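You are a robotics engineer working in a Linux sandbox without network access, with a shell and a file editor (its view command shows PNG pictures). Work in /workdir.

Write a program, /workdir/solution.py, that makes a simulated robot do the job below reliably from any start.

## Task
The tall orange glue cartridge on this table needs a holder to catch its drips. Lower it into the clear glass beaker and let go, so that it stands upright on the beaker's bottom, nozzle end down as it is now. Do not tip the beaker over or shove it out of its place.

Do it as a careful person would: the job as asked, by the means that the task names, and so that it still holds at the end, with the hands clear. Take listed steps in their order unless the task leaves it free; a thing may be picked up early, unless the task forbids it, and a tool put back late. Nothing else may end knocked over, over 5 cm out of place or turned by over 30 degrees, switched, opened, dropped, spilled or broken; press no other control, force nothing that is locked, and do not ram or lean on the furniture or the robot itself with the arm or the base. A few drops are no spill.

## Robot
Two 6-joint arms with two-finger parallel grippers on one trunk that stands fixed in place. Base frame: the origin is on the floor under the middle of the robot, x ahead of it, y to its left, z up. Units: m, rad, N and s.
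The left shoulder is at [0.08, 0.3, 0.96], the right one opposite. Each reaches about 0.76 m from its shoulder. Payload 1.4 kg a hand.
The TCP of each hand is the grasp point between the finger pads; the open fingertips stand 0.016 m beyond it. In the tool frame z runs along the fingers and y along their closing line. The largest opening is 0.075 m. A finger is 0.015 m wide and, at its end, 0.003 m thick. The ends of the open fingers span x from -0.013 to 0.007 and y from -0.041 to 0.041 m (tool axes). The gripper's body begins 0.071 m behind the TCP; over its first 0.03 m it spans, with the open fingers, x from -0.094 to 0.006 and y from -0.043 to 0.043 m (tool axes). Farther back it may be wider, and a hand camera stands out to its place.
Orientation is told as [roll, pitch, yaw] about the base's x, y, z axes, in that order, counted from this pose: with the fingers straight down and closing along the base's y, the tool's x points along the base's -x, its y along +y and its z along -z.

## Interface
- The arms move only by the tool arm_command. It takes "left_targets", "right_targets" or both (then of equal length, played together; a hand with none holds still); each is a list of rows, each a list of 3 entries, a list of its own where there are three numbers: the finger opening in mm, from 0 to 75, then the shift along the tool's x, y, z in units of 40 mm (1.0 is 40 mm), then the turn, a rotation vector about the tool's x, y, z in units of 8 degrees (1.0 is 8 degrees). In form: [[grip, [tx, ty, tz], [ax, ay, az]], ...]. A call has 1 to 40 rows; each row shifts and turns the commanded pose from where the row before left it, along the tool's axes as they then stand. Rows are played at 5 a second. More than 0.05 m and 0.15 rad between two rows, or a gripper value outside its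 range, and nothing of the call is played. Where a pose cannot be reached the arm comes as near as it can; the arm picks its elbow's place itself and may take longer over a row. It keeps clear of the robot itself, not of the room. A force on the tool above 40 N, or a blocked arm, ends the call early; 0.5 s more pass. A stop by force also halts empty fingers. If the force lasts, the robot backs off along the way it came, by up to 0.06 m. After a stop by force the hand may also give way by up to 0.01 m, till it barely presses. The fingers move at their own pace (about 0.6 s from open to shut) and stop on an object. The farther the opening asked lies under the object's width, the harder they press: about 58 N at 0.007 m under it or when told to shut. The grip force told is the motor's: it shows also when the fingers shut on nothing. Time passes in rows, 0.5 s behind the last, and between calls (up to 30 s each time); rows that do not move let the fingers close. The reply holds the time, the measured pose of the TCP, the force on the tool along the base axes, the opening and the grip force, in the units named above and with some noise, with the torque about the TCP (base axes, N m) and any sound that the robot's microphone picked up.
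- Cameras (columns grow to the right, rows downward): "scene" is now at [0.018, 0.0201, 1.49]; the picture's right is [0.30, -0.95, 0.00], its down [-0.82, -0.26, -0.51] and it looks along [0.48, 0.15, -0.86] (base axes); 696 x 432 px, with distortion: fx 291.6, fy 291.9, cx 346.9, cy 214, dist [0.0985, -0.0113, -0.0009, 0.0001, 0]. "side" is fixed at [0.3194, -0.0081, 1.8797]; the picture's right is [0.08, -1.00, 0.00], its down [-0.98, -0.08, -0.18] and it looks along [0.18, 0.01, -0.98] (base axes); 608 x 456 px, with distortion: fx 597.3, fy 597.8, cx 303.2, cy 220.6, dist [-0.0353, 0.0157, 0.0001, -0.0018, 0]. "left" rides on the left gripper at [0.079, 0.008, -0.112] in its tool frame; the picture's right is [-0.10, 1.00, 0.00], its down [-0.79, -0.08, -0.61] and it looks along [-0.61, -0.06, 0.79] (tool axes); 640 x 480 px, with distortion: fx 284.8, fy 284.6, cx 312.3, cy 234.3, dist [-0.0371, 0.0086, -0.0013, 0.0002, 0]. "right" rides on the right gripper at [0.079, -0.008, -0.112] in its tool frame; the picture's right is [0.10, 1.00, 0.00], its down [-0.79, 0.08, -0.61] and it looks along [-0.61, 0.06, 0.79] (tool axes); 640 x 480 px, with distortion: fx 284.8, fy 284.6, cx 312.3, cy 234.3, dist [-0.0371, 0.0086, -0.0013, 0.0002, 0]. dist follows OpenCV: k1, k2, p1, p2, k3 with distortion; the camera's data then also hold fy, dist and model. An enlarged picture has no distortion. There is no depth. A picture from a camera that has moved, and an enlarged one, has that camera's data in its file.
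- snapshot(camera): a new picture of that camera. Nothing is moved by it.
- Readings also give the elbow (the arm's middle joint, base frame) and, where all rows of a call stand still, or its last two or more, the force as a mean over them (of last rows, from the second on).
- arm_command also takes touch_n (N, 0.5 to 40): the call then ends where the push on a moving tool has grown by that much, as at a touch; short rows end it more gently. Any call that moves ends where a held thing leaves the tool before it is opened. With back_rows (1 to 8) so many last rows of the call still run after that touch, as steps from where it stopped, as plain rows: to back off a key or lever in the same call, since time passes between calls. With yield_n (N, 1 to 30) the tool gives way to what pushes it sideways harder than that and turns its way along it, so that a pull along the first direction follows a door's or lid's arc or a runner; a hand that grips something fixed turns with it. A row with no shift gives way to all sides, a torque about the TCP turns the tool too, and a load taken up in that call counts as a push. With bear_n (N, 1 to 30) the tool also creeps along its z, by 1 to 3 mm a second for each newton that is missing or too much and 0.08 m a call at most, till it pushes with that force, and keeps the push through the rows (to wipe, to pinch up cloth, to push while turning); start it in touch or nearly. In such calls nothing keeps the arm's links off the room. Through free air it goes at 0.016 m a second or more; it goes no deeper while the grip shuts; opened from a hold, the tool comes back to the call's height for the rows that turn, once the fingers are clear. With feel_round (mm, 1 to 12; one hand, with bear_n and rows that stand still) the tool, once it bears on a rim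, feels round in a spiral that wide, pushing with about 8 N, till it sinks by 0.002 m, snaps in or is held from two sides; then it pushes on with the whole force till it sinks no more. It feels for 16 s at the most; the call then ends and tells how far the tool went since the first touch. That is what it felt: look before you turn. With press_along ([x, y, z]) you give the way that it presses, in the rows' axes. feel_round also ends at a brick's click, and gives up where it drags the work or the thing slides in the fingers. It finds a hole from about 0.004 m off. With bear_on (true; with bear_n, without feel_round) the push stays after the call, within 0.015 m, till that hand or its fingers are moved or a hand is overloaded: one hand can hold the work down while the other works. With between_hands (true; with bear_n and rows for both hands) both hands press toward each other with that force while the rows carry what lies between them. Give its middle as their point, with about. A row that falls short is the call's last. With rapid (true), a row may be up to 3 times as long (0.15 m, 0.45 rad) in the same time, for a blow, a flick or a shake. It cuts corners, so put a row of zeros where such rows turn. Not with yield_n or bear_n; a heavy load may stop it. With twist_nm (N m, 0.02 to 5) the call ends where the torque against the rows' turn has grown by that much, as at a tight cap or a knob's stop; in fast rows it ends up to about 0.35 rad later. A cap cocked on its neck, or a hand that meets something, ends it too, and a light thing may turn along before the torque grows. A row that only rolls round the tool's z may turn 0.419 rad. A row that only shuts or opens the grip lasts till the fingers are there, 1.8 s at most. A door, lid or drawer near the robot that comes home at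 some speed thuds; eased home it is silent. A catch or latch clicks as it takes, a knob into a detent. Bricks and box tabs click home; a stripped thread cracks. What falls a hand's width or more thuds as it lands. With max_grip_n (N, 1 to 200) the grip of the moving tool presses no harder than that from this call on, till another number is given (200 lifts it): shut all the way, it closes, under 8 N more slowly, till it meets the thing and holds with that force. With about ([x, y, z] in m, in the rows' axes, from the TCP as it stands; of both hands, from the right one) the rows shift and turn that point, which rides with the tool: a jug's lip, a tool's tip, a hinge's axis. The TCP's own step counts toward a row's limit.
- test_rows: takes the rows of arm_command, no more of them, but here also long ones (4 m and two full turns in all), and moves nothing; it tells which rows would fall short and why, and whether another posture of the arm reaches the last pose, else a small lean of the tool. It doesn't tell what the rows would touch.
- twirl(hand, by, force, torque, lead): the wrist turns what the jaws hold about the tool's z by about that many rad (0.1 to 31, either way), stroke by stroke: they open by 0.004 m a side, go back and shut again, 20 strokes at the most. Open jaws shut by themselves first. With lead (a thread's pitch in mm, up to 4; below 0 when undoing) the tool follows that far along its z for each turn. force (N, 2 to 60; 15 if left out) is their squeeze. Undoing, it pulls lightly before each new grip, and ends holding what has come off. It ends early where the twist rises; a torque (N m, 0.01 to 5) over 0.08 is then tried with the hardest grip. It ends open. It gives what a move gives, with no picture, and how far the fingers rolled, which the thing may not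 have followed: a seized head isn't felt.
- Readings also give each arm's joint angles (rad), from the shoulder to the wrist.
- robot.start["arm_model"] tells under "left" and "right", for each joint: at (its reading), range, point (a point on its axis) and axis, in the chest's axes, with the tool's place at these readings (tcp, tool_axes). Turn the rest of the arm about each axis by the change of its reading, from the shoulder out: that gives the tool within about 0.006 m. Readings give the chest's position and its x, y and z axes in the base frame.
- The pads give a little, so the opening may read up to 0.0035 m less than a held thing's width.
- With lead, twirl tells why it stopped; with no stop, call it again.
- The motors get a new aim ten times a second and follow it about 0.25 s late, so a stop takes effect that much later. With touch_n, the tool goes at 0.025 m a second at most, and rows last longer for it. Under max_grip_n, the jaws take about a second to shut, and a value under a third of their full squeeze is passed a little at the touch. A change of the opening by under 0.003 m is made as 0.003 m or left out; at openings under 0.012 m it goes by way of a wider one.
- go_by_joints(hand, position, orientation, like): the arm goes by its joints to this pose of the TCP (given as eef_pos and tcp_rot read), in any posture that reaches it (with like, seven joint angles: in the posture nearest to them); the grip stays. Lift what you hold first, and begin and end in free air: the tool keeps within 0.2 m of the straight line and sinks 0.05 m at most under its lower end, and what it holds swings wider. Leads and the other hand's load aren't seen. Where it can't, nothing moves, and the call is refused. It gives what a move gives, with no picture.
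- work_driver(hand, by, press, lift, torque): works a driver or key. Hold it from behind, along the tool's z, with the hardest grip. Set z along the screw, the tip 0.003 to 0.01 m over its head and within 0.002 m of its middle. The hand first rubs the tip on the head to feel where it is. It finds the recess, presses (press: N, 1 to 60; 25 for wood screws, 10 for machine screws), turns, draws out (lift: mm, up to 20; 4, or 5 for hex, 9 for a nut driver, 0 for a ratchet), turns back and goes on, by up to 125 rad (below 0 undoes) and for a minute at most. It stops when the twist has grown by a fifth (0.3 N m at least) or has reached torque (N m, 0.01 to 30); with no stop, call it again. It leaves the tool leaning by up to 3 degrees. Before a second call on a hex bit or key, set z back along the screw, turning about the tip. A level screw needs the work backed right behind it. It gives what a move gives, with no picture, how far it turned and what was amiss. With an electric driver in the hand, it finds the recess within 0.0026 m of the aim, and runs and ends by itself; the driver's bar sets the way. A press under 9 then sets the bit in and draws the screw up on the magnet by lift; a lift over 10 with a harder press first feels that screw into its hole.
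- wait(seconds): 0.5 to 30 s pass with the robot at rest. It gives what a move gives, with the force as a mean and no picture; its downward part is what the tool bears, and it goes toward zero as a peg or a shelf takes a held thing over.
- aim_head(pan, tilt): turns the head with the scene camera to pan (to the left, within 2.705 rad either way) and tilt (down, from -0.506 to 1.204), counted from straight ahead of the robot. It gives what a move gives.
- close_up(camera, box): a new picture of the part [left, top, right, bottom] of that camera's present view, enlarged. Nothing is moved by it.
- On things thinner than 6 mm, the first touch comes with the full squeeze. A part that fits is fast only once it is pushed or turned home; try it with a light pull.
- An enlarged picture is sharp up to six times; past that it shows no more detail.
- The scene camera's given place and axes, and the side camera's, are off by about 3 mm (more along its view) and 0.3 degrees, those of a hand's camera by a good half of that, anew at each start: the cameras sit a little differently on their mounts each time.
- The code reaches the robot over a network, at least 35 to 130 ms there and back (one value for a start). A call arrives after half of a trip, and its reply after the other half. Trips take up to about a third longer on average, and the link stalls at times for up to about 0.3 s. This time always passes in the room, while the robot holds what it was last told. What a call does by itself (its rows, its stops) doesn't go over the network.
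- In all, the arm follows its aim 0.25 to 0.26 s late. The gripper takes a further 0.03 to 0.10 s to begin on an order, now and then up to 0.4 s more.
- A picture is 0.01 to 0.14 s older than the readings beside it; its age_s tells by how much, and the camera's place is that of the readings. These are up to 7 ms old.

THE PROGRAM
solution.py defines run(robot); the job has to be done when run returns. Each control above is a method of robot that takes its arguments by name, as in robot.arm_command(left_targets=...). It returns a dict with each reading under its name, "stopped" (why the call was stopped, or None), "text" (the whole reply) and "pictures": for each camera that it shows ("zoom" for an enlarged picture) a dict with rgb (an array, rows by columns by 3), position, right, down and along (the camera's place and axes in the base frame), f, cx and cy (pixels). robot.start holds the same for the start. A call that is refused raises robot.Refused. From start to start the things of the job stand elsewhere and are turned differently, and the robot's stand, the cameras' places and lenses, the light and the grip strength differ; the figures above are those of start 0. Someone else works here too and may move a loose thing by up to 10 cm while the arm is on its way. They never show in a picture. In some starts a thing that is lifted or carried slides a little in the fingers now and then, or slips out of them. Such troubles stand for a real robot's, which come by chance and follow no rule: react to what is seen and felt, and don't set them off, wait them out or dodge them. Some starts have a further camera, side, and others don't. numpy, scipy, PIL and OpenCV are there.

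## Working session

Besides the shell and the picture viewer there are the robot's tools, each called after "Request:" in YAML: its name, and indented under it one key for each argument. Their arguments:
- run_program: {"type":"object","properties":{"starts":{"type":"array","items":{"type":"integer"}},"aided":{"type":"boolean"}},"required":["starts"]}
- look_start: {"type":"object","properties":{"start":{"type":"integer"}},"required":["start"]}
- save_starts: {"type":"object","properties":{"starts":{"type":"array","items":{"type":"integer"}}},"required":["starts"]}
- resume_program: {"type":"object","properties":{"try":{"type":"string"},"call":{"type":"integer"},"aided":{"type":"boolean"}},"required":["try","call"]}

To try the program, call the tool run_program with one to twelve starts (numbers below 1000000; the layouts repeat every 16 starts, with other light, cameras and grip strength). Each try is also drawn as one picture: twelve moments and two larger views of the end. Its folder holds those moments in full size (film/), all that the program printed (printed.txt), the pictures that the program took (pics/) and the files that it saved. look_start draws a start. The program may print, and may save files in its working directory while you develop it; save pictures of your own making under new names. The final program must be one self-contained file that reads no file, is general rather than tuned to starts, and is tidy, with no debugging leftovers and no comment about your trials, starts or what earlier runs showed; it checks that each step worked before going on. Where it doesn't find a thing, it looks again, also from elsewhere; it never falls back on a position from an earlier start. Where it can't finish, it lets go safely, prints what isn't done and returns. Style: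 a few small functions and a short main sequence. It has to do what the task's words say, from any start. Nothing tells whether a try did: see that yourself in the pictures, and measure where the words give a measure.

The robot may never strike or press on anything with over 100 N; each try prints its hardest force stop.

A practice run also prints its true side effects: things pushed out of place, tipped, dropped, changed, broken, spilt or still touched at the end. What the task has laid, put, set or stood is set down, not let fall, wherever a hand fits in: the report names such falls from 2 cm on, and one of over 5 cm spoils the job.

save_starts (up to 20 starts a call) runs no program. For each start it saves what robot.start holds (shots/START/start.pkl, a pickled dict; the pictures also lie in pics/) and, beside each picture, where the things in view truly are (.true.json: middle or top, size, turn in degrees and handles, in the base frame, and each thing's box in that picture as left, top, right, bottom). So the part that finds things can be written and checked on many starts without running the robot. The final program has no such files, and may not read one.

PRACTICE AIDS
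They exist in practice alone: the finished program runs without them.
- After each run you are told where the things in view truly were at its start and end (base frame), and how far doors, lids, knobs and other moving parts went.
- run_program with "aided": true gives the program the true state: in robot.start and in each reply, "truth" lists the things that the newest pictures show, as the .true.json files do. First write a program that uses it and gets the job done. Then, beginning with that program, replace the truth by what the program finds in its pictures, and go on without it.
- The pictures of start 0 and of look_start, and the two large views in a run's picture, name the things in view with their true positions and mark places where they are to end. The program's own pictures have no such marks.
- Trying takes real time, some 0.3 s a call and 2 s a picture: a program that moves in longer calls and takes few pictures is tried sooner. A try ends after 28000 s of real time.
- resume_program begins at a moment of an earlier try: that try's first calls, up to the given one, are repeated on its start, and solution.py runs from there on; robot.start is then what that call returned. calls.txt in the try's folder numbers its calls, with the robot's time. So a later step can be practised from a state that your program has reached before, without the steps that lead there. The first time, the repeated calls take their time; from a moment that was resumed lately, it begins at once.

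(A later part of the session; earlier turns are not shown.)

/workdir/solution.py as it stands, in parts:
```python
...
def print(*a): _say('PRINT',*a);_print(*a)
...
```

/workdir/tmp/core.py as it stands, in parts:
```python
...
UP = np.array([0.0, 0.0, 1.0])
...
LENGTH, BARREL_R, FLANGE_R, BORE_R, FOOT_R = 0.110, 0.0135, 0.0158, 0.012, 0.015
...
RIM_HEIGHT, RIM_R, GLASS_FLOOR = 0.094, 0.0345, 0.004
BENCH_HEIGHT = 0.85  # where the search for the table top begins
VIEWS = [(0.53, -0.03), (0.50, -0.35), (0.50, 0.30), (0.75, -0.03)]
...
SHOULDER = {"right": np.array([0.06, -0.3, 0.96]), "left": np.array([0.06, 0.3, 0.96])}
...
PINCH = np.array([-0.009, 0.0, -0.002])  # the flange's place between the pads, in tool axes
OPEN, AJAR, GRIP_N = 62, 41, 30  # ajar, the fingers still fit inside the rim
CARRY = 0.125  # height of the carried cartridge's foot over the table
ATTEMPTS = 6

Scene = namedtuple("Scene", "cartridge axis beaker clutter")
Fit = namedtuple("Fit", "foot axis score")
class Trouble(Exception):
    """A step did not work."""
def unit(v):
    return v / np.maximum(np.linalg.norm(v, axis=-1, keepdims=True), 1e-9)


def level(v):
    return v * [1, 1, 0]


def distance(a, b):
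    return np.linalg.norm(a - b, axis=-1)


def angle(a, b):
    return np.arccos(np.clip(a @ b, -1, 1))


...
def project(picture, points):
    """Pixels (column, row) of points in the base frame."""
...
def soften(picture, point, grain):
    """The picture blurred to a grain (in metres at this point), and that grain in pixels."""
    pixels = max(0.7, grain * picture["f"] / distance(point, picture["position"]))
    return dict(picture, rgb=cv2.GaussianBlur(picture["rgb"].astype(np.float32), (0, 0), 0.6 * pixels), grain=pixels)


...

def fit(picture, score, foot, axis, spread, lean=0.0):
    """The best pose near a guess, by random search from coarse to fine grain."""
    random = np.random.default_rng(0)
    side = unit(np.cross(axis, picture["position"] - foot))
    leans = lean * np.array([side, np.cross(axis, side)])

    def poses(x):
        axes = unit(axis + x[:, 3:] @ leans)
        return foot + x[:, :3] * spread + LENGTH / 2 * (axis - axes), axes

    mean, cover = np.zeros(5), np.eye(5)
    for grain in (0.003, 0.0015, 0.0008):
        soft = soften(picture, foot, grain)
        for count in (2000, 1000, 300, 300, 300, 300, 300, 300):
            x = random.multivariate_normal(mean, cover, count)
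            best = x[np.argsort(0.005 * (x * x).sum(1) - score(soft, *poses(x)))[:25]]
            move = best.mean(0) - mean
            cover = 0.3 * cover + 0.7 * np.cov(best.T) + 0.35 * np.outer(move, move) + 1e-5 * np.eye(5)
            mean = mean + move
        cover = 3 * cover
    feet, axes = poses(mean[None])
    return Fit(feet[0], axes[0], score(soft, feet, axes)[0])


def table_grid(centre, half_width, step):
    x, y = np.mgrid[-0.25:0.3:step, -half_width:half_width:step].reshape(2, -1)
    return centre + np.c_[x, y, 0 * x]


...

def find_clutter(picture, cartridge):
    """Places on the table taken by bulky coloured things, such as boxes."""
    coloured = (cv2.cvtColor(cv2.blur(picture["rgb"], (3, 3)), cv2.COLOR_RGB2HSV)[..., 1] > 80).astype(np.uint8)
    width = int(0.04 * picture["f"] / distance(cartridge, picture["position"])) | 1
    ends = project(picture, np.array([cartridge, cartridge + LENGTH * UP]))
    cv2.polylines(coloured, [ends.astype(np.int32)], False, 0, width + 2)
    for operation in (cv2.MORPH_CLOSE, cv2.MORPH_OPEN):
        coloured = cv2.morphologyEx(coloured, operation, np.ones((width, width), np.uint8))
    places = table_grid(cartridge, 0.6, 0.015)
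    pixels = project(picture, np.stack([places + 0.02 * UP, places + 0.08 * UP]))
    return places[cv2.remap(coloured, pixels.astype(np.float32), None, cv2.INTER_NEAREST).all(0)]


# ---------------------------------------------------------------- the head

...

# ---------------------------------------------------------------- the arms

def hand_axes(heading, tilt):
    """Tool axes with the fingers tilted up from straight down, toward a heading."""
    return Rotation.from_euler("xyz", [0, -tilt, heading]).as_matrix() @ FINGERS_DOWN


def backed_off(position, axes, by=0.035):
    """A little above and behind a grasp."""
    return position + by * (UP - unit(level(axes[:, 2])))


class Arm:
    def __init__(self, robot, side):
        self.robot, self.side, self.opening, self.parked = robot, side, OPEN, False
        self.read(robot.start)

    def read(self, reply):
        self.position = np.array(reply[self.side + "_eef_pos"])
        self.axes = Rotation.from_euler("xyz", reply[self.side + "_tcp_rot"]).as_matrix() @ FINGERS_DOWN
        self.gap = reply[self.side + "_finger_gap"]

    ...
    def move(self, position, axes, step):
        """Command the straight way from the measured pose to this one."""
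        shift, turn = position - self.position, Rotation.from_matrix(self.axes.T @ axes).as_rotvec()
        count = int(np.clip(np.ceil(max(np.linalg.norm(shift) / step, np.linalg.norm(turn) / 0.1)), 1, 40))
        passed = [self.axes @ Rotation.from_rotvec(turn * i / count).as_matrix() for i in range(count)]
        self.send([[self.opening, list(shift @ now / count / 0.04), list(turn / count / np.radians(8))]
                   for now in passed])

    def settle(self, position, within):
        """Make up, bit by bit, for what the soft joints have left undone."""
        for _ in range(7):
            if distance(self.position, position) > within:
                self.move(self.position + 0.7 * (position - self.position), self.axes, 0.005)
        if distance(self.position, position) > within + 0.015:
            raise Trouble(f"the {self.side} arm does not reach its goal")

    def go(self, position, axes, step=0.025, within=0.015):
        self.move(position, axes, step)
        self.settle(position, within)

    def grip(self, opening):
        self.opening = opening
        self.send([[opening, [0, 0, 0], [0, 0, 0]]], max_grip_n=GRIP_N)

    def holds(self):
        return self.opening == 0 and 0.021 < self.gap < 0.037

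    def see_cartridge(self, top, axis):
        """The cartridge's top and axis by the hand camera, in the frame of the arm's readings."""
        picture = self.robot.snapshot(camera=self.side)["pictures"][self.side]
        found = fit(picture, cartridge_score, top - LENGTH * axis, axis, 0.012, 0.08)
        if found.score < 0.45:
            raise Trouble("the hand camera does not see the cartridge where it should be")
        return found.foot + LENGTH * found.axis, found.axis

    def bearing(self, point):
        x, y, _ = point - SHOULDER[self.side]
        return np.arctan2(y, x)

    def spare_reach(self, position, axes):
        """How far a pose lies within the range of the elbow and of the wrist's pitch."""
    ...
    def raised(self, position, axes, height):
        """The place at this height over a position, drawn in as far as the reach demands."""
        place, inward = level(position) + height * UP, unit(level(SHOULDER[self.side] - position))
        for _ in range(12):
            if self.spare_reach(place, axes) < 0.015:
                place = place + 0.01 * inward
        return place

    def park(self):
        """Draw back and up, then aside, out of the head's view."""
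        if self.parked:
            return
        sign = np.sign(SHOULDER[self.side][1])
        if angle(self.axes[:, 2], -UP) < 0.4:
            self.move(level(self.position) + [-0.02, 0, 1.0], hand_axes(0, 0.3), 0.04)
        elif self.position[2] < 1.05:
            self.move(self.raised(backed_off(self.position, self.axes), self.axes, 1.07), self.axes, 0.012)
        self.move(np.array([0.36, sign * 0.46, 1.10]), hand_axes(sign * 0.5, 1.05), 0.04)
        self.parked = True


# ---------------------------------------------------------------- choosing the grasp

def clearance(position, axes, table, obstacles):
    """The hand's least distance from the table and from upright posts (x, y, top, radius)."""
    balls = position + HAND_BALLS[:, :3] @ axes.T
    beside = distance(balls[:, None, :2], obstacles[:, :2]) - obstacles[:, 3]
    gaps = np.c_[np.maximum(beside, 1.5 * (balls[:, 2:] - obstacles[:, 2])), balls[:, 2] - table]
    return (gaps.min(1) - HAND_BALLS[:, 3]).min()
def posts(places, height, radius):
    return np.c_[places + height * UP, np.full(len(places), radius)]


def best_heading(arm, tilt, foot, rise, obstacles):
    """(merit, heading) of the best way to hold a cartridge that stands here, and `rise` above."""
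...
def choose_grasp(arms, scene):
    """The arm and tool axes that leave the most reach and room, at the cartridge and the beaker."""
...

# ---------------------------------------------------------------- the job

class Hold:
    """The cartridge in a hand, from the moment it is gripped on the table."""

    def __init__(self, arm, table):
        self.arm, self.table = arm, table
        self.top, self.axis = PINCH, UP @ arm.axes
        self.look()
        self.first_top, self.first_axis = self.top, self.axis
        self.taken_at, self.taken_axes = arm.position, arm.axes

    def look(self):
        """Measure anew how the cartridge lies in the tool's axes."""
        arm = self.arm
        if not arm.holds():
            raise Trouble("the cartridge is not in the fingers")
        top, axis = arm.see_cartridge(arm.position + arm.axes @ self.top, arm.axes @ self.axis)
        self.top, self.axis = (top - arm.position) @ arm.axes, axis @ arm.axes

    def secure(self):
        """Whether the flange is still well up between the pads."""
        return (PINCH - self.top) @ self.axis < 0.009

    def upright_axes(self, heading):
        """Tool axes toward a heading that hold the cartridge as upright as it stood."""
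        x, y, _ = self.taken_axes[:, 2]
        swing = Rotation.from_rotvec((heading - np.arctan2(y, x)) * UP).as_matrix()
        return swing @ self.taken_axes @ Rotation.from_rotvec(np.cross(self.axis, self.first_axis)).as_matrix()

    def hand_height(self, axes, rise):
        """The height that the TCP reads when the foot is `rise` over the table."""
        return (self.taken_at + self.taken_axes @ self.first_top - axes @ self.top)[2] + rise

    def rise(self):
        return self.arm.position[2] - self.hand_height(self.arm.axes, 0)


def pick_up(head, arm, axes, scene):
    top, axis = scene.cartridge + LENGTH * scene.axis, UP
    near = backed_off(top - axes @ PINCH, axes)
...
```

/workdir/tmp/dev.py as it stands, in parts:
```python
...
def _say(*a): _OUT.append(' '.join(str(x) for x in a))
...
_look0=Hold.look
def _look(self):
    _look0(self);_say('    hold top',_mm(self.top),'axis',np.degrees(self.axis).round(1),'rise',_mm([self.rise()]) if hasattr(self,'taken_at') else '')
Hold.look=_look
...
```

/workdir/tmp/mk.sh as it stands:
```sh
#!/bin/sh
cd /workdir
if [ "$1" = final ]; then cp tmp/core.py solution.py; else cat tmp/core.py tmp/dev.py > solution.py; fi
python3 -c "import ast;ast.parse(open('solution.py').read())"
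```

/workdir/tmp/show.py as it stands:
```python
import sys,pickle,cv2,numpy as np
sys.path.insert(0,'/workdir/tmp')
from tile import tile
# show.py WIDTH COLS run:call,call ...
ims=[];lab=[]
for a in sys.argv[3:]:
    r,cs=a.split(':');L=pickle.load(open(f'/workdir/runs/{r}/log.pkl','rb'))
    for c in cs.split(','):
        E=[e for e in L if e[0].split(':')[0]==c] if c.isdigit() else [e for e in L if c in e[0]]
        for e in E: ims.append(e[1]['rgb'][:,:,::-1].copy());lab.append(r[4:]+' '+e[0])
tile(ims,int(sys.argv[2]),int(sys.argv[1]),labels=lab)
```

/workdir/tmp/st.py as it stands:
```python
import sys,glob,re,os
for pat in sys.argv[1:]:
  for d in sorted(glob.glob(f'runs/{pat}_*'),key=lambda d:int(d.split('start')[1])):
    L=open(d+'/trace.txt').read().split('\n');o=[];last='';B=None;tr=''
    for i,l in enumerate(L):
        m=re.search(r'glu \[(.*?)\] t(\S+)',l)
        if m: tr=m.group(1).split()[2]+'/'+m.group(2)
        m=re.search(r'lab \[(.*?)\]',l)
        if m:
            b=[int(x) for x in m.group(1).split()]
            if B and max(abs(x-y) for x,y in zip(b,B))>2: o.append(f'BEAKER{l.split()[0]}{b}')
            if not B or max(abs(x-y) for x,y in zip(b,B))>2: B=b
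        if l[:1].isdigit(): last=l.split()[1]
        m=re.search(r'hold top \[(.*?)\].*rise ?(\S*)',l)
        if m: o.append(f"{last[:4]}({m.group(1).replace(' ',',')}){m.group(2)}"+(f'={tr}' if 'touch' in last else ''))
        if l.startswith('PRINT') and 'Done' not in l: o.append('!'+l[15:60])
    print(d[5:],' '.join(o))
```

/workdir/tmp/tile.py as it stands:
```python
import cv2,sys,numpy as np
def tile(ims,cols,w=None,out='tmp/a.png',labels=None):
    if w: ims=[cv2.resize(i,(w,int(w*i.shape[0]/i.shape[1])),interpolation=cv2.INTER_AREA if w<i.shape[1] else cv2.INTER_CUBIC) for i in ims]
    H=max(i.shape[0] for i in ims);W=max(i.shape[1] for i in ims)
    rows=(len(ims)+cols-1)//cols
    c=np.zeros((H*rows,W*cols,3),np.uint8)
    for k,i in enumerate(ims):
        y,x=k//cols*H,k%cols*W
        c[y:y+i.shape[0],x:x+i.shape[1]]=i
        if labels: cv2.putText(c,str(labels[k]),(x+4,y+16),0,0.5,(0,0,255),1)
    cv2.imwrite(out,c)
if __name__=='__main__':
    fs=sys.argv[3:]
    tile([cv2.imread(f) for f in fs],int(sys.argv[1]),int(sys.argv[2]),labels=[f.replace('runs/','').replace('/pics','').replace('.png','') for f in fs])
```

```bash
cd /workdir; for s in 39 49; do echo == $s; grep -v "survey" runs/010_start$s/trace.txt | cut -c1-130 | sed 's/bring_over_beaker/bring/; s/ gap 0.030. F/ F/' | tail -36 | head -31; done; grep "pick_up" runs/010_start48/trace.txt | cut -c1-100
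```

```text
== 39
    fit beak foot [400 -85 848] mid [400 -85 903] lean [0. 0.] s 0.70
64 bring/off_centre close_up scene glu [399 -77 1016] t2 lab [400 -87 897] t0
    fit cart foot [397 -77 961] mid [399 -77 1016] lean [1.8 0.4] s 1.06
65 bring/go t66.3 l 1 [395 -88 1111] [ -3. -52. -44.] F [ 4. -4.  3.] 
66 bring/go/settle t67.5 l 3 [397 -90 1100] [ -3. -51. -44.] F [ 1. -2.  2.] 
67 bring/_look/look snapshot left glu [401 -89 1032] t2 lab [400 -87 897] t0
    fit cart foot [403 -103 992] mid [402 -99 1047] lean [-0.6  4.3] s 0.94
    hold top [-5 -0 4] axis [-42.5   0.5 -38.4] rise [129]
68 bring/see_beaker close_up scene glu [401 -89 1032] t2 lab [400 -87 897] t0
    fit beak foot [400 -85 848] mid [400 -85 903] lean [0. 0.] s 0.74
69 bring/off_centre close_up scene glu [401 -89 1032] t2 lab [400 -87 897] t0
    fit cart foot [400 -90 977] mid [400 -89 1032] lean [-0.3  1.5] s 1.09
70 go t70.5 l 9 [397 -88 1025] [ -3. -50. -44.] F [ 3. -4.  2.] 
71 off_centre close_up scene glu [398 -86 956] t1 lab [400 -87 897] t0
    fit cart foot [396 -86 902] mid [397 -85 957] lean [0.9 0.6] s 0.75
72 touch_down t71.9 l 3 [401 -87 1016] [ -3. -51. -44.] F [ 1. -2.  0.] 
73 touch_down t73.1 l 3 [401 -88 1004] [ -3. -51. -44.] F [-1.  1. -0.] 
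74 touch_down t74.2 l 3 [400 -88 990] [ -3. -52. -44.] F [-3.  3. -0.] 
75 touch_down t75.2 l 2 [400 -88 981] [ -3. -52. -44.] F [ 0. -2.  1.] 
76 touch_down t76.0 l 1 [401 -89 978] [ -3. -52. -44.] F [ 1. -1.  2.] 
77 touch_down t76.7 l 1 [402 -91 978] [ -3. -53. -44.] F [ 2. -2.  4.] 
78 touch_down t77.5 l 1 [402 -90 978] [ -3. -54. -44.] F [ 4. -3.  4.] 
79 touch_down/_look/look snapshot left glu [407 -89 910] t4 lab [400 -87 897] t0
    fit cart foot [409 -104 871] mid [409 -100 926] lean [-0.7  4.5] s 0.76
    hold top [-7 0 5] axis [-43.9   0.8 -36.8] rise [9]
80 touch_down t78.7 l 2 [401 -90 978] [ -3. -53. -44.] F [-3.  2. -2.] 
81 touch_down/_look/look snapshot left glu [407 -88 910] t4 lab [400 -87 897] t0
    fit cart foot [408 -103 871] mid [408 -99 926] lean [-0.6  4.3] s 0.77
    hold top [-7 0 5] axis [-43.8   0.7 -36.9] rise [9]
82 let_go/grip t79.9 l 1 [399 -87 975] [ -3. -52. -45.] gap 0.0414 F [-2.  3. -1.] 
83 let_go t82.0 l 8 [376 -62 1020] [ -2. -51. -45.] gap 0.0414 F [ 2. -1. -1.] 
== 49
    hold top [-10 -2 -3] axis [-54.7  -3.1 -16.8] rise [117]
31 bring/go t34.1 r 5 [685 -43 1098] [ -7. -80.  29.] gap 0.0317 F [-1. -0. -2.] 
32 bring/_look/look snapshot right glu [696 -42 1032] t1 lab [676 -54 897] t0
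    fit cart foot [695 -37 1000] mid [690 -41 1054] lean [-5.2 -4.5] s 0.93
    hold top [-10 -2 -3] axis [-54.8  -3.4 -16.3] rise [128]
33 bring/see_beaker close_up scene glu [696 -42 1032] t1 lab [676 -54 897] t0
    fit beak foot [685 -46 844] mid [685 -46 899] lean [0. 0.] s 0.59
34 bring/off_centre close_up scene glu [696 -42 1032] t1 lab [676 -54 897] t0
    fit cart foot [702 -35 972] mid [702 -35 1027] lean [0.4 0.6] s 0.73
35 bring/go t36.2 r 2 [667 -54 1096] [-10. -80.  31.] gap 0.0312 F [6. 4. 2.] 
36 bring/_look/look snapshot right glu [678 -55 1030] t3 lab [676 -54 897] t0
    fit cart foot [679 -51 997] mid [673 -53 1052] lean [-6.4 -1.9] s 0.89
    hold top [-10 -1 -2] axis [-55.  -1. -16.] rise [125]
37 bring/see_beaker close_up scene glu [678 -55 1030] t3 lab [676 -54 897] t0
    fit beak foot [685 -46 844] mid [685 -46 899] lean [0. 0.] s 0.59
38 bring/off_centre close_up scene glu [678 -55 1030] t3 lab [676 -54 897] t0
    fit cart foot [685 -49 970] mid [685 -47 1025] lean [-0.1  2.6] s 0.64
39 go t39.0 r 8 [666 -53 1053] [-11. -82.  33.] gap 0.0312 F [3. 3. 2.] 
40 off_centre close_up scene glu [680 -54 988] t4 lab [676 -54 897] t0
    fit cart foot [690 -49 927] mid [689 -47 982] lean [-1.6  2.2] s 0.43
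41 touch_down t40.4 r 3 [663 -53 1038] [-11. -82.  33.] gap 0.0312 F [5. 2. 1.] 
42 touch_down t41.5 r 3 [662 -54 1025] [-12. -82.  33.] gap 0.0312 F [3. 0. 2.] 
43 touch_down t42.7 r 3 [663 -53 1011] [-12. -82.  33.] gap 0.0312 F [ 1. -1.  2.] 
44 touch_down t43.9 r 3 [662 -53 996] [-12. -82.  33.] gap 0.0312 F [ 0. -0.  1.] 
45 touch_down t45.0 r 3 [662 -51 980] [-12. -82.  34.] gap 0.0312 F [-0. -1.  2.] 
46 touch_down t45.8 r 1 [662 -52 976] [-12. -82.  33.] gap 0.0312 F [-0. -1.  1.] 
47 touch_down/_look/look snapshot right glu [677 -55 911] t4 lab [676 -54 897] t0
    fit cart foot [677 -50 878] mid [669 -51 932] lean [-8.2 -1.6] s 0.78
    hold top [-11 -1 -3] axis [-55.   -0.1 -16. ] rise [5]
48 let_go/grip t47.0 r 1 [662 -52 976] [-12. -82.  33.] gap 0.0414 F [-1. -1.  1.] 
49 let_go t49.1 r 8 [634 -64 1020] [-13. -82.  34.] gap 0.0414 F [ 5.  2. -1.] 
12 pick_up/go t15.7 l 18 [588 101 1076] [  1. -51. -31.] gap 0.0621 F [-10.   4.  -6.] 
13 pick_up/see_cartridge close_up scene glu [625 78 905] t0 lab [533 75 897] t0
14 pick_up/go t17.2 l 4 [592 101 994] [ -1. -49. -31.] gap 0.0621 F [ 5. -2.  2.] 
15 pick_up/see_cartridge snapshot left glu [625 78 905] t0 lab [533 75 897] t0
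16 pick_up/go t18.6 l 3 [602 92 985] [ -1. -50. -30.] gap 0.0621 F [-9.  3. -2.] 
17 pick_up/see_cartridge snapshot left glu [625 78 905] t0 lab [533 75 897] t0
18 pick_up/settle t20.6 l 6 [613 80 964] [ -2. -50. -30.] gap 0.0621 F [-6.  2. -1.] 
19 pick_up/settle t21.5 l 2 [620 74 961] [ -2. -50. -30.] gap 0.0621 F [-1.  1.  0.] 
20 pick_up/settle t22.4 l 1 [621 75 961] [ -2. -51. -30.] gap 0.0621 F [-7.  2. -0.] 
21 pick_up/settle t23.1 l 1 [621 74 959] [ -2. -51. -30.] gap 0.0621 F [ 2. -0.  2.] 
22 pick_up/settle t23.9 l 1 [620 75 955] [ -2. -50. -30.] gap 0.0621 F [ 2. -0.  2.] 
23 pick_up/settle t24.7 l 1 [620 75 954] [ -2. -50. -30.] gap 0.0621 F [ 3. -0.  1.] 
24 pick_up/settle t25.4 l 1 [620 75 954] [ -2. -50. -30.] gap 0.0621 F [-2.  1. -1.] 
25 pick_up/see_cartridge snapshot left glu [625 78 905] t0 lab [533 75 897] t0
26 pick_up/settle t26.4 l 1 [620 77 954] [ -2. -50. -30.] gap 0.0621 F [ 2. -0. -0.] 
27 pick_up/settle t27.1 l 1 [619 77 955] [ -2. -50. -30.] gap 0.0621 F [-3.  1. -1.] 
28 pick_up/settle t27.9 l 1 [620 77 957] [ -2. -50. -30.] gap 0.0621 F [-4.  2. -3.] 
29 pick_up/see_cartridge snapshot left glu [625 78 905] t0 lab [533 75 897] t0
30 pick_up/settle t28.9 l 1 [620 78 957] [ -2. -50. -30.] gap 0.0621 F [-1.  1. -3.] 
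31 pick_up/settle t29.6 l 1 [620 80 957] [ -2. -50. -30.] gap 0.0621 F [ 2. -2.  0.] 
32 pick_up/see_cartridge snapshot left glu [625 78 905] t0 lab [533 75 897] t0
33 pick_up/grip t32.0 l 1 [620 80 957] [ -2. -50. -30.] gap 0.031 F [ 5. -2.  1.] 
34 pick_up/__init__/_look snapshot left glu [625 77 905] t0 lab [533 75 897] t0
```

```bash
cd /workdir; python3 tmp/show.py 480 4 010_start39:off_centre 010_start49:off_centre 010_start46:off_centre
```

```text
(no output)
```

View /workdir/tmp/a.png

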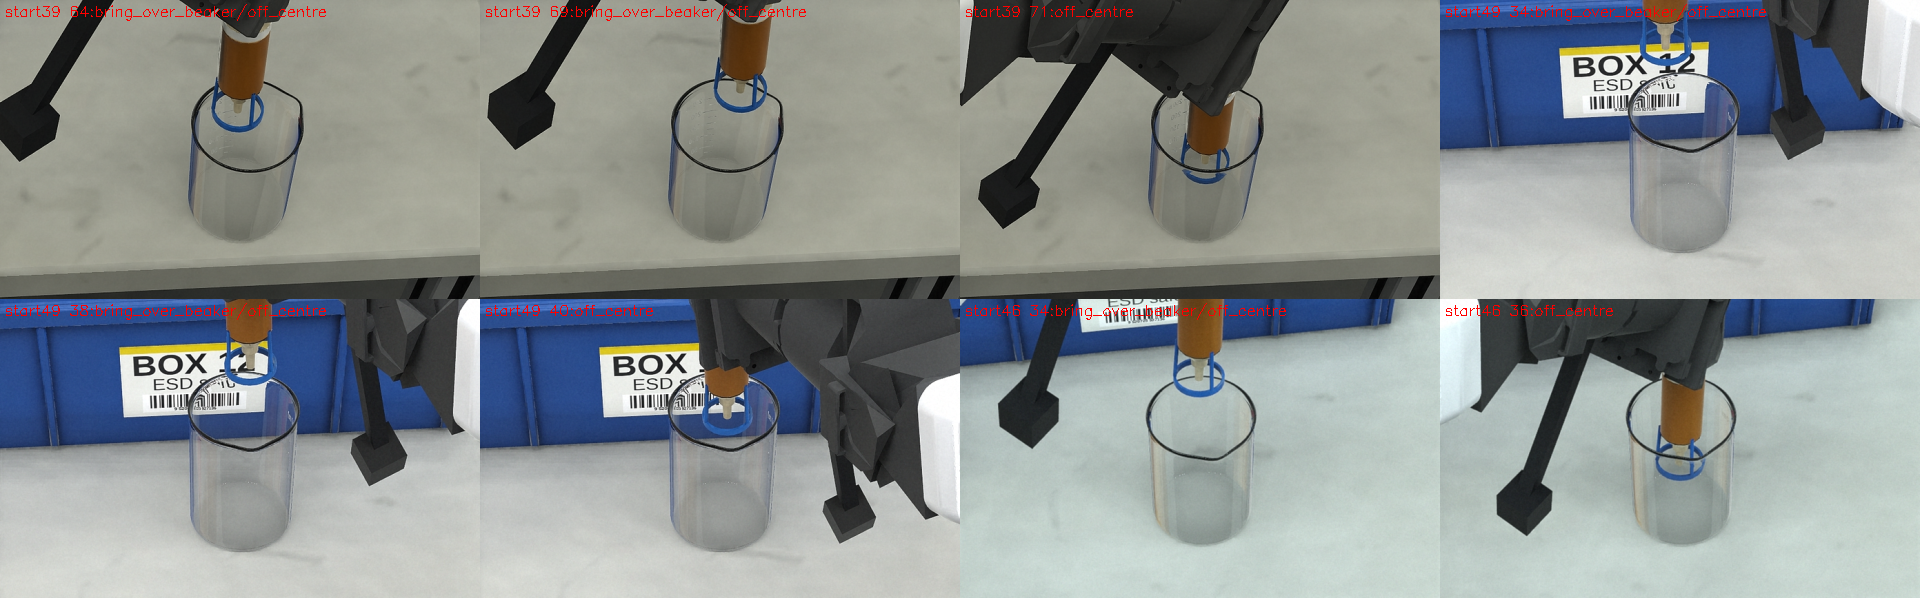

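```bash
cd /workdir; cat tmp/core.py > solution.py; cat >> solution.py <<'E'

def run(robot):
    arms=[Arm(robot,s) for s in SHOULDER]
    for a in arms: a.park()
    a=arms[0]
    P=np.array([0.6,-0.1,1.1]);R=hand_axes(a.bearing(P),1.0)
    a.go(P,R); print(a.position)
    d=(np.array([0.2,0.07,0])/8/0.04)@a.axes
    r=robot.arm_command(right_targets=[[62,list(d),[0,0,0]]]*8);a.read(r);print(r['text'][:900]);print(a.position)
    a.move(P,R,0.025);print(a.position)
    a.move(P,R,0.025);print(a.position)
    a=arms[1]
    P=np.array([0.36,0.3,1.12]);R=hand_axes(-0.8,0.8);print(a.spare_reach(P,R))
    a.go(P,R); robot.snapshot(camera='left');a.park()
    a=arms[0]
    P=np.array([0.36,-0.3,1.12]);R=hand_axes(0.8,0.8)
    a.go(P,R); robot.snapshot(camera='right');a.park()
E
```

```text
(no output)
```

Request:
run_program:
  starts: [34]
  aided: true

```text
start 34: the program ran to its end; ended at 28 s after 14 calls; force stops 0; side effects: none; picture: runs/011_start34/film.png
truly, at the start (base frame, m): glue cartridge middle [0.486, 0.092, 0.905], turned 54.0 degrees; lab beaker middle [0.524, -0.109, 0.897], turned 158.0 degrees; shipping carton middle [0.61, 0.3, 0.9], turned -84.0 degrees
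truly, at the end (base frame, m): glue cartridge middle [0.486, 0.092, 0.905], turned 54.0 degrees; lab beaker middle [0.524, -0.109, 0.897], turned 158.0 degrees; shipping carton middle [0.61, 0.3, 0.9], turned -84.0 degrees; component reel middle [0.589, 0.704, 0.858], turned -91.0 degrees
[ 0.601  -0.1056  1.1096]
time: 12.8
left_eef_pos: [0.3578, 0.4586, 1.1063]
left_tcp_rot: [0.012, -1.056, 0.492]
left_force: [2.1, 0.0, 2.7]
left_ft_torque: [-0.04, 0.03, 0.06]
left_finger_gap: 0.062
left_finger_force: 0.0
left_joint angles: [-0.48, -0.447, 0.0, 1.998, 0.534, 1.593, 0.007]
left_elbow: [-0.0228, 0.257, 1.1981]
right_eef_pos: [0.64, -0.0908, 1.1084]
right_tcp_rot: [-0.007, -1.031, 0.347]
right_force: [-1.0, -0.8, -0.4]
right_ft_torque: [0.04, -0.1, -0.08]
right_finger_gap: 0.062
right_finger_force: 0.1
right_joint angles: [0.347, 0.897, 0.0, 0.304, 0.909, 1.578, 0.0]
right_elbow: [0.2732, -0.223, 1.1249]
right hand out of reach, approached as far as the arm can: row 2 (row 2: the arm is stretched; short by 0.012 m and 0.0 rad)
right joints allow a turn about the tool's z of: [0.349, -0.349]
chest position: [-0.0001, -0.0001, 0.9599]
chest axes: [[1.0, 0.0, 0.0], [0.0, 1.0, 0.0], [0.0, 0.0, 1.0]]
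he
[ 0.64   -0.0908  1.1084]
[ 0.6022 -0.1007  1.0918]
[ 0.6001 -0.0991  1.0957]
0.04232768729591268
```

```bash
cd /workdir; ls runs/011_start34/pics; python3 tmp/tile.py 2 640 $(ls runs/011_start34/pics/*.png | tail -2)
```

```text
000_left.json
000_left.png
000_right.json
000_right.png
000_scene.json
000_scene.png
000_side.json
000_side.png
013_left.json
013_left.png
017_right.json
017_right.png
```

View /workdir/tmp/a.png

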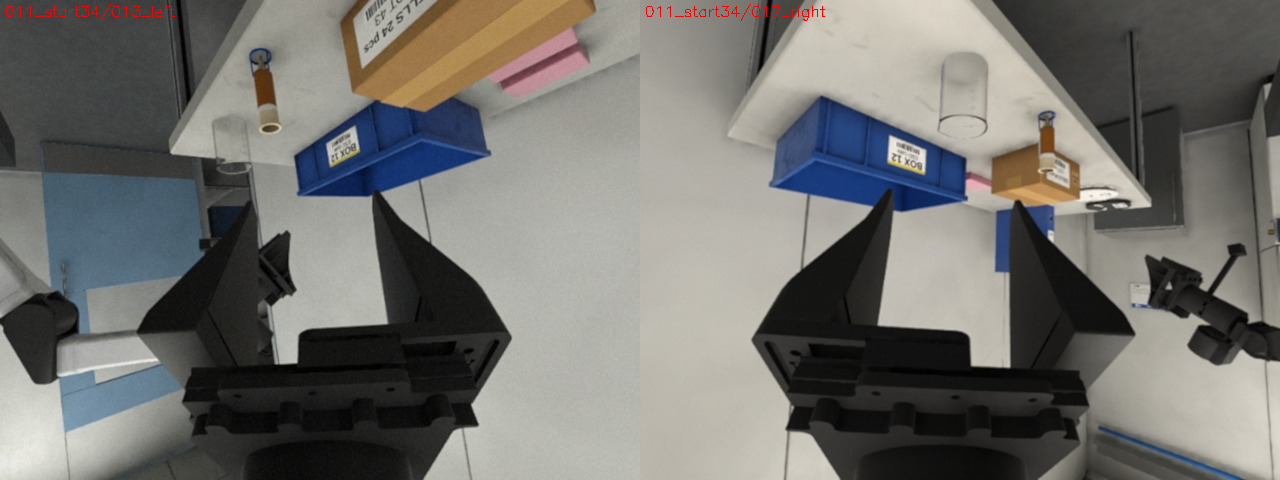

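```bash
cd /workdir; python3 - <<'E'
s=open('tmp/core.py').read()
def rep(a,b):
    global s
    assert s.count(a)==1,a
    s=s.replace(a,b)
def block(a,b,new):
    global s
    i=s.index(a);j=s.index(b,i) if b else len(s);s=s[:i]+new+s[j:]
block('def table_grid','def find_clutter','''def table_grid(centre, half_x, half_y, step):
    x, y = np.mgrid[-half_x:half_x:step, -half_y:half_y:step].reshape(2, -1)
    return centre + np.c_[x, y, 0 * x]


def likely_places(picture, score, centre, half_x=0.27, half_y=0.4):
    """The three best places for an upright thing on the table round this point."""
    soft, feet = soften(picture, centre, 0.0015), table_grid(centre, half_x, half_y, 0.002)
    parts = np.array_split(feet, 1 + len(feet) // 5000)
    scores = np.concatenate([score(soft, part, 0 * part + UP) for part in parts])
    for _ in range(3):
        best = feet[scores.argmax()]
        scores[distance(feet, best) < 0.04] = -1
        yield best


''')
rep("places = table_grid(cartridge, 0.6, 0.015)","places = table_grid(cartridge, 0.3, 0.6, 0.015)")
block('# ---------------------------------------------------------------- the head','# ---------------------------------------------------------------- the arms','''# ---------------------------------------------------------------- finding the things

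class Head:
    def __init__(self, robot):
        self.robot, self.view = robot, robot.start["pictures"]["scene"]

    def aim(self, point):
        x, y, z = point - self.view["position"]
        self.robot.aim_head(pan=float(np.arctan2(y, x)), tilt=float(min(1.2, np.arctan2(-z, np.hypot(x, y)))))
        self.view = self.robot.snapshot(camera="scene")["pictures"]["scene"]

    def zoom(self, foot, size=0.22):
        """An enlarged picture, about `size` high, of what stands at this place."""
        centre = foot + LENGTH / 2 * UP
        half = size / 2 * self.view["f"] / distance(centre, self.view["position"]) * np.array([1.6, 1])
        limit = self.view["rgb"].shape[1::-1]
        middle = np.clip(project(self.view, centre), half, limit - half)
        box = [int(v) for v in np.r_[middle - half, middle + half]]
        return self.robot.close_up(camera="scene", box=box)["pictures"]["zoom"]

    def see(self, thing, place):
        """The thing's pose if it stands near this place, else None."""
        picture = self.zoom(place)
        guess = next(likely_places(picture, thing.score, place, 0.05, 0.05))
        found = fit(picture, thing.score, guess, UP, thing.spread, thing.lean)
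        return found if found.score > thing.least_score else None


def views(head, arms, table):
    """(picture, centre) of the table: from the head turned several ways, then from each free hand."""
    centres = [np.array([x, y, table]) for x, y in VIEWS]
    for centre in centres:
        head.aim(centre)
        yield head.zoom(centre, 0.5), centre
    head.aim(centres[0])
    for arm in arms:
        yield arm.look_across(), centres[0]


def search(thing, head, arms, table):
    for picture, centre in views(head, arms, table):
        for place in likely_places(picture, thing.score, centre):
            found = head.see(thing, place)
            if found:
                return found
    raise Trouble(f"no standing {thing.name} is to be seen")


def survey(head, arms):
    cartridge = search(CARTRIDGE, head, arms, BENCH_HEIGHT)
    beaker = search(BEAKER, head, arms, cartridge.foot[2])
    return Scene(cartridge.foot, cartridge.axis, beaker.foot, find_clutter(head.view, cartridge.foot))


''')
rep('''def fit(picture''','''CARTRIDGE = Thing("cartridge", cartridge_score, spread=[0.006, 0.006, 0.008], lean=0.05, least_score=0.7)
BEAKER = Thing("beaker", beaker_score, spread=[0.003, 0.003, 0], lean=0, least_score=0.35)


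def fit(picture''')
rep("def fit(picture, score, foot, axis, spread, lean=0.0):","def fit(picture, score, foot, axis, spread, lean):")
rep('Scene = namedtuple(','Thing = namedtuple("Thing", "name score spread lean least_score")\nScene = namedtuple(')
rep("CARRY = 0.125","CARRY = 0.135")
block('    def see_cartridge(self, top','    def bearing','''    def picture(self):
        return self.robot.snapshot(camera=self.side)["pictures"][self.side]

    def see_cartridge(self, top, axis):
        """The cartridge's top and axis near this guess, in the frame of the arm's readings, or None."""
        found = fit(self.picture(), cartridge_score, top - LENGTH * axis, axis, 0.012, 0.08)
        return (found.foot + LENGTH * found.axis, found.axis) if found.score > 0.5 else None

''')
block('    def park(self)','# ---------------------------------------------------------------- choosing','''    def park(self):
        """Rise and draw back, then go aside, out of the head's view."""
        if self.parked:
            return
        if self.position[2] < 1.0 and angle(self.axes[:, 2], -UP) < 0.4:
            self.move(level(self.position) + [-0.02, 0, 1.0], hand_axes(0, 0.3), 0.04)
        elif self.position[2] < 1.05:
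            self.move(self.raised(backed_off(self.position, self.axes), self.axes, 1.07), self.axes, 0.012)
        self.move(np.array([0.36, 0.46 * self.outward, 1.10]), hand_axes(0.5 * self.outward, 1.05), 0.04)
        self.parked = True

    def look_across(self):
        """A picture of the table from this hand's side of it."""
        self.move(np.array([0.36, 0.3 * self.outward, 1.13]), hand_axes(-0.8 * self.outward, 0.8), 0.04)
        picture = self.picture()
        self.park()
        return picture


''')
rep('''        self.read(robot.start)
''','''        self.outward = np.sign(SHOULDER[side][1])
        self.read(robot.start)
''')
block('# ---------------------------------------------------------------- the job',None,'''# ---------------------------------------------------------------- the job

class Hold:
    """The cartridge in a hand, from the moment it is gripped on the table."""

    def __init__(self, arm, table):
        self.arm, self.table = arm, table
        self.top, self.axis = PINCH, UP @ arm.axes  # in tool axes
        self.look()
        self.taken_top, self.taken_axes, self.taken_axis = arm.position + arm.axes @ self.top, arm.axes, self.axis

    def look(self):
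        """Measure anew how the cartridge lies in the fingers; tells if it is still well up between them."""
        arm = self.arm
        if not arm.holds():
            raise Trouble("the cartridge is not in the fingers")
        seen = arm.see_cartridge(arm.position + arm.axes @ self.top, arm.axes @ self.axis)
        if seen:
            self.top, self.axis = (seen[0] - arm.position) @ arm.axes, seen[1] @ arm.axes
        return bool(seen) and (PINCH - self.top) @ self.axis < 0.009

    def rise(self):
        """The height of the cartridge's foot over the table."""
        return (self.arm.position + self.arm.axes @ self.top - self.taken_top)[2]

    def pose_over(self, place, rise, swing=0.0):
        """The hand's pose that holds the cartridge upright over a place, swung round from the grasp."""
        axes = Rotation.from_rotvec(swing * UP).as_matrix() @ self.taken_axes
        if angle(self.axis, self.taken_axis) > 0.07:
            axes = axes @ Rotation.from_rotvec(np.cross(self.axis, self.taken_axis)).as_matrix()
        return level(place) + (self.taken_top[2] + rise) * UP - axes @ self.top, axes


def sight_grasp(arm, top, axis):
    seen = arm.see_cartridge(top, axis)
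    if not seen:
        raise Trouble("the cartridge is not in front of the fingers")
    return seen


def pick_up(head, arms, scene):
    """Come in from above and behind, steered by the hand camera, and grip the flange."""
    arm, axes = choose_grasp(arms, scene)
    top = scene.cartridge + LENGTH * UP
    near = backed_off(top - axes @ PINCH, axes) + 0.01 * UP
    arm.opening = OPEN
    arm.go(arm.raised(near, axes, top[2] + 0.11), axes, within=0.02)
    again = head.see(CARTRIDGE, scene.cartridge)
    if not again or distance(level(again.foot), level(scene.cartridge)) > 0.02:
        raise Trouble("the cartridge has been moved")
    arm.go(near, axes)
    top, axis = sight_grasp(arm, top, UP)
    square = (axis @ axes[:, 1]) * unit(np.cross(axis, axes[:, 1]))  # brings the pads parallel to the barrel
    axes = Rotation.from_rotvec(square).as_matrix() @ axes
    arm.go(backed_off(top - axes @ PINCH, axes, 0.02), axes, 0.008, within=0.008)
    for _ in range(4):
        top, axis = sight_grasp(arm, top, axis)
        if distance(top - arm.axes @ PINCH, arm.position) < 0.003:
            break
        arm.settle(top - arm.axes @ PINCH, 0.002)
    arm.grip(0)
    return Hold(arm, scene.cartridge[2])


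def lift(hold):
    """Straight up off the table, then on to the carrying height; the hold is checked after each."""
    arm, axes = hold.arm, hold.arm.axes
    for goal in (arm.position + 0.04 * UP, arm.raised(arm.position, axes, arm.position[2] + CARRY)):
        arm.go(goal, axes, 0.012)
        if not hold.look():
            raise Trouble("the cartridge has slid down in the fingers")


def carried_middle(head, hold):
    """The carried cartridge's middle as the head sees it."""
    guess = level(hold.arm.position + hold.arm.axes @ hold.top) + (hold.table + hold.rise()) * UP
    found = fit(head.zoom(guess), cartridge_score, guess, UP, [0.012, 0.012, 0], 0.02)
    if found.score < 0.45:
        raise Trouble("the head does not see the carried cartridge")
    return found.foot + LENGTH / 2 * found.axis


def centre_over_beaker(head, hold, scene):
    """Carry the cartridge over the beaker, wherever that now is; gives the TCP's place to lower at."""
    arm, beaker, bias = hold.arm, scene.beaker, np.zeros(3)
    pointing = hold.taken_axes[:, 2]
    for _ in range(8):
        _, heading = best_heading(arm, angle(pointing, -UP), beaker, CARRY, posts(scene.clutter, 0.11, 0.01))
        swing = heading - np.arctan2(pointing[1], pointing[0])
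        arm.go(*hold.pose_over(beaker + bias, CARRY, swing), 0.015, within=0.008)
        hold.look()
        found = head.see(BEAKER, beaker)
        if found:
            beaker, middle = found.foot, carried_middle(head, hold)
            if distance(level(middle), level(beaker)) < 0.008:
                return arm.position + level(beaker - middle)
            bias = arm.position + arm.axes @ hold.top - middle
        else:
            arm.park()
            beaker = search(BEAKER, head, [], hold.table).foot
    raise Trouble("the cartridge does not come to rest over the beaker")


def lower(hold, place, floor):
    """Sink until the foot is `floor` over the table or the hand is held up; tells if it got there."""
    arm, lag = hold.arm, 0.0
    while hold.rise() > floor + 0.0015 and lag < (0.007 if hold.rise() < floor + 0.007 else 0.025):
        height, step = arm.position[2], np.clip(0.6 * (hold.rise() - floor), 0.004, 0.04)
        arm.move(level(place) + (height - step) * UP, arm.axes, 0.007)
        sunk = height - arm.position[2]
        lag = 0.0 if sunk > 0.4 * step else lag + step - sunk
        if lag > 0.007 or step > 0.015:
            hold.look()
    if lag:
        arm.move(arm.position + lag * UP, arm.axes, 0.007)
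    return hold.rise() < floor + 0.01


def let_go(arm):
    arm.grip(AJAR)
    arm.move(backed_off(arm.position, arm.axes) + 0.015 * UP, arm.axes, 0.008)


def put_back(hold):
    """Stand the cartridge where it was taken from."""
    arm, (place, axes) = hold.arm, hold.pose_over(hold.taken_top, 0.04)
    if distance(level(arm.position), level(place)) > 0.06:
        height = place[2] - 0.04 + CARRY
        arm.go(arm.raised(arm.position, arm.axes, height), arm.axes, 0.015)
        arm.go(arm.raised(place, axes, height), axes, 0.015)
    if hold.rise() > 0.05:
        arm.go(place, axes, 0.012)
    lower(hold, place, 0.0)


def clear_hands(arms, hold):
    if hold and hold.arm.holds():
        put_back(hold)
    for arm in arms:
        if arm.opening == 0:
            let_go(arm)
        arm.park()


def run(robot):
    head, arms, hold = Head(robot), [Arm(robot, side) for side in SHOULDER], None
    for attempts_left in range(ATTEMPTS, -1, -1):
        try:
            clear_hands(arms, hold)
            scene = survey(head, arms)
            if distance(scene.cartridge, scene.beaker) < RIM_R and angle(scene.axis, UP) < 0.1:
                print("Done: the cartridge stands upright in the beaker.")
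                return
            if attempts_left:
                hold = pick_up(head, arms, scene)
                lift(hold)
                if not lower(hold, centre_over_beaker(head, hold, scene), GLASS_FLOOR):
                    raise Trouble("the cartridge stopped short of the beaker's bottom")
                let_go(hold.arm)
        except (Trouble, robot.Refused) as trouble:
            print(f"Trouble: {trouble}.")
    print("Not done: the cartridge does not stand upright in the beaker.")
''')
open('tmp/core.py','w').write(s)
d=open('tmp/dev.py').read()
d=d.replace("    _look0(self);_say(","    ok=_look0(self);_say(").replace("hasattr(self,'taken_at') else '')","hasattr(self,'taken_top') else '');return ok")
open('tmp/dev.py','w').write(d)
t=open('tmp/st.py').read().replace("'touch' in last","'lower' in last").replace('''if l.startswith('PRINT') and 'Done' not in l: o.append('!'+l[15:60])''','''if l.startswith('PRINT') and 'Done' not in l: o.append('!'+l[15:60])
        m=re.search(r'fit (\\w+).* s (\\S+)',l)
        if m: k=m.group(1)[0]+':'+('hand' if 'snapshot' in prev else last.split('/')[-1][:7]);S[k]=min(S.get(k,9),float(m.group(2)))
        if l[:1].isdigit(): prev=l''').replace("tr=''","tr='';S={};prev=''").replace("print(d[5:],' '.join(o))","print(d[9:],' '.join(o) if '-v' in os.environ.get('V','') else ' '.join(x for x in o if x[0] in '!B'),'|',*[f'{k}={v}' for k,v in S.items()])")
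open('tmp/st.py','w').write(t)
E
tmp/mk.sh; wc -l tmp/core.py
```

```text
558 tmp/core.py
```

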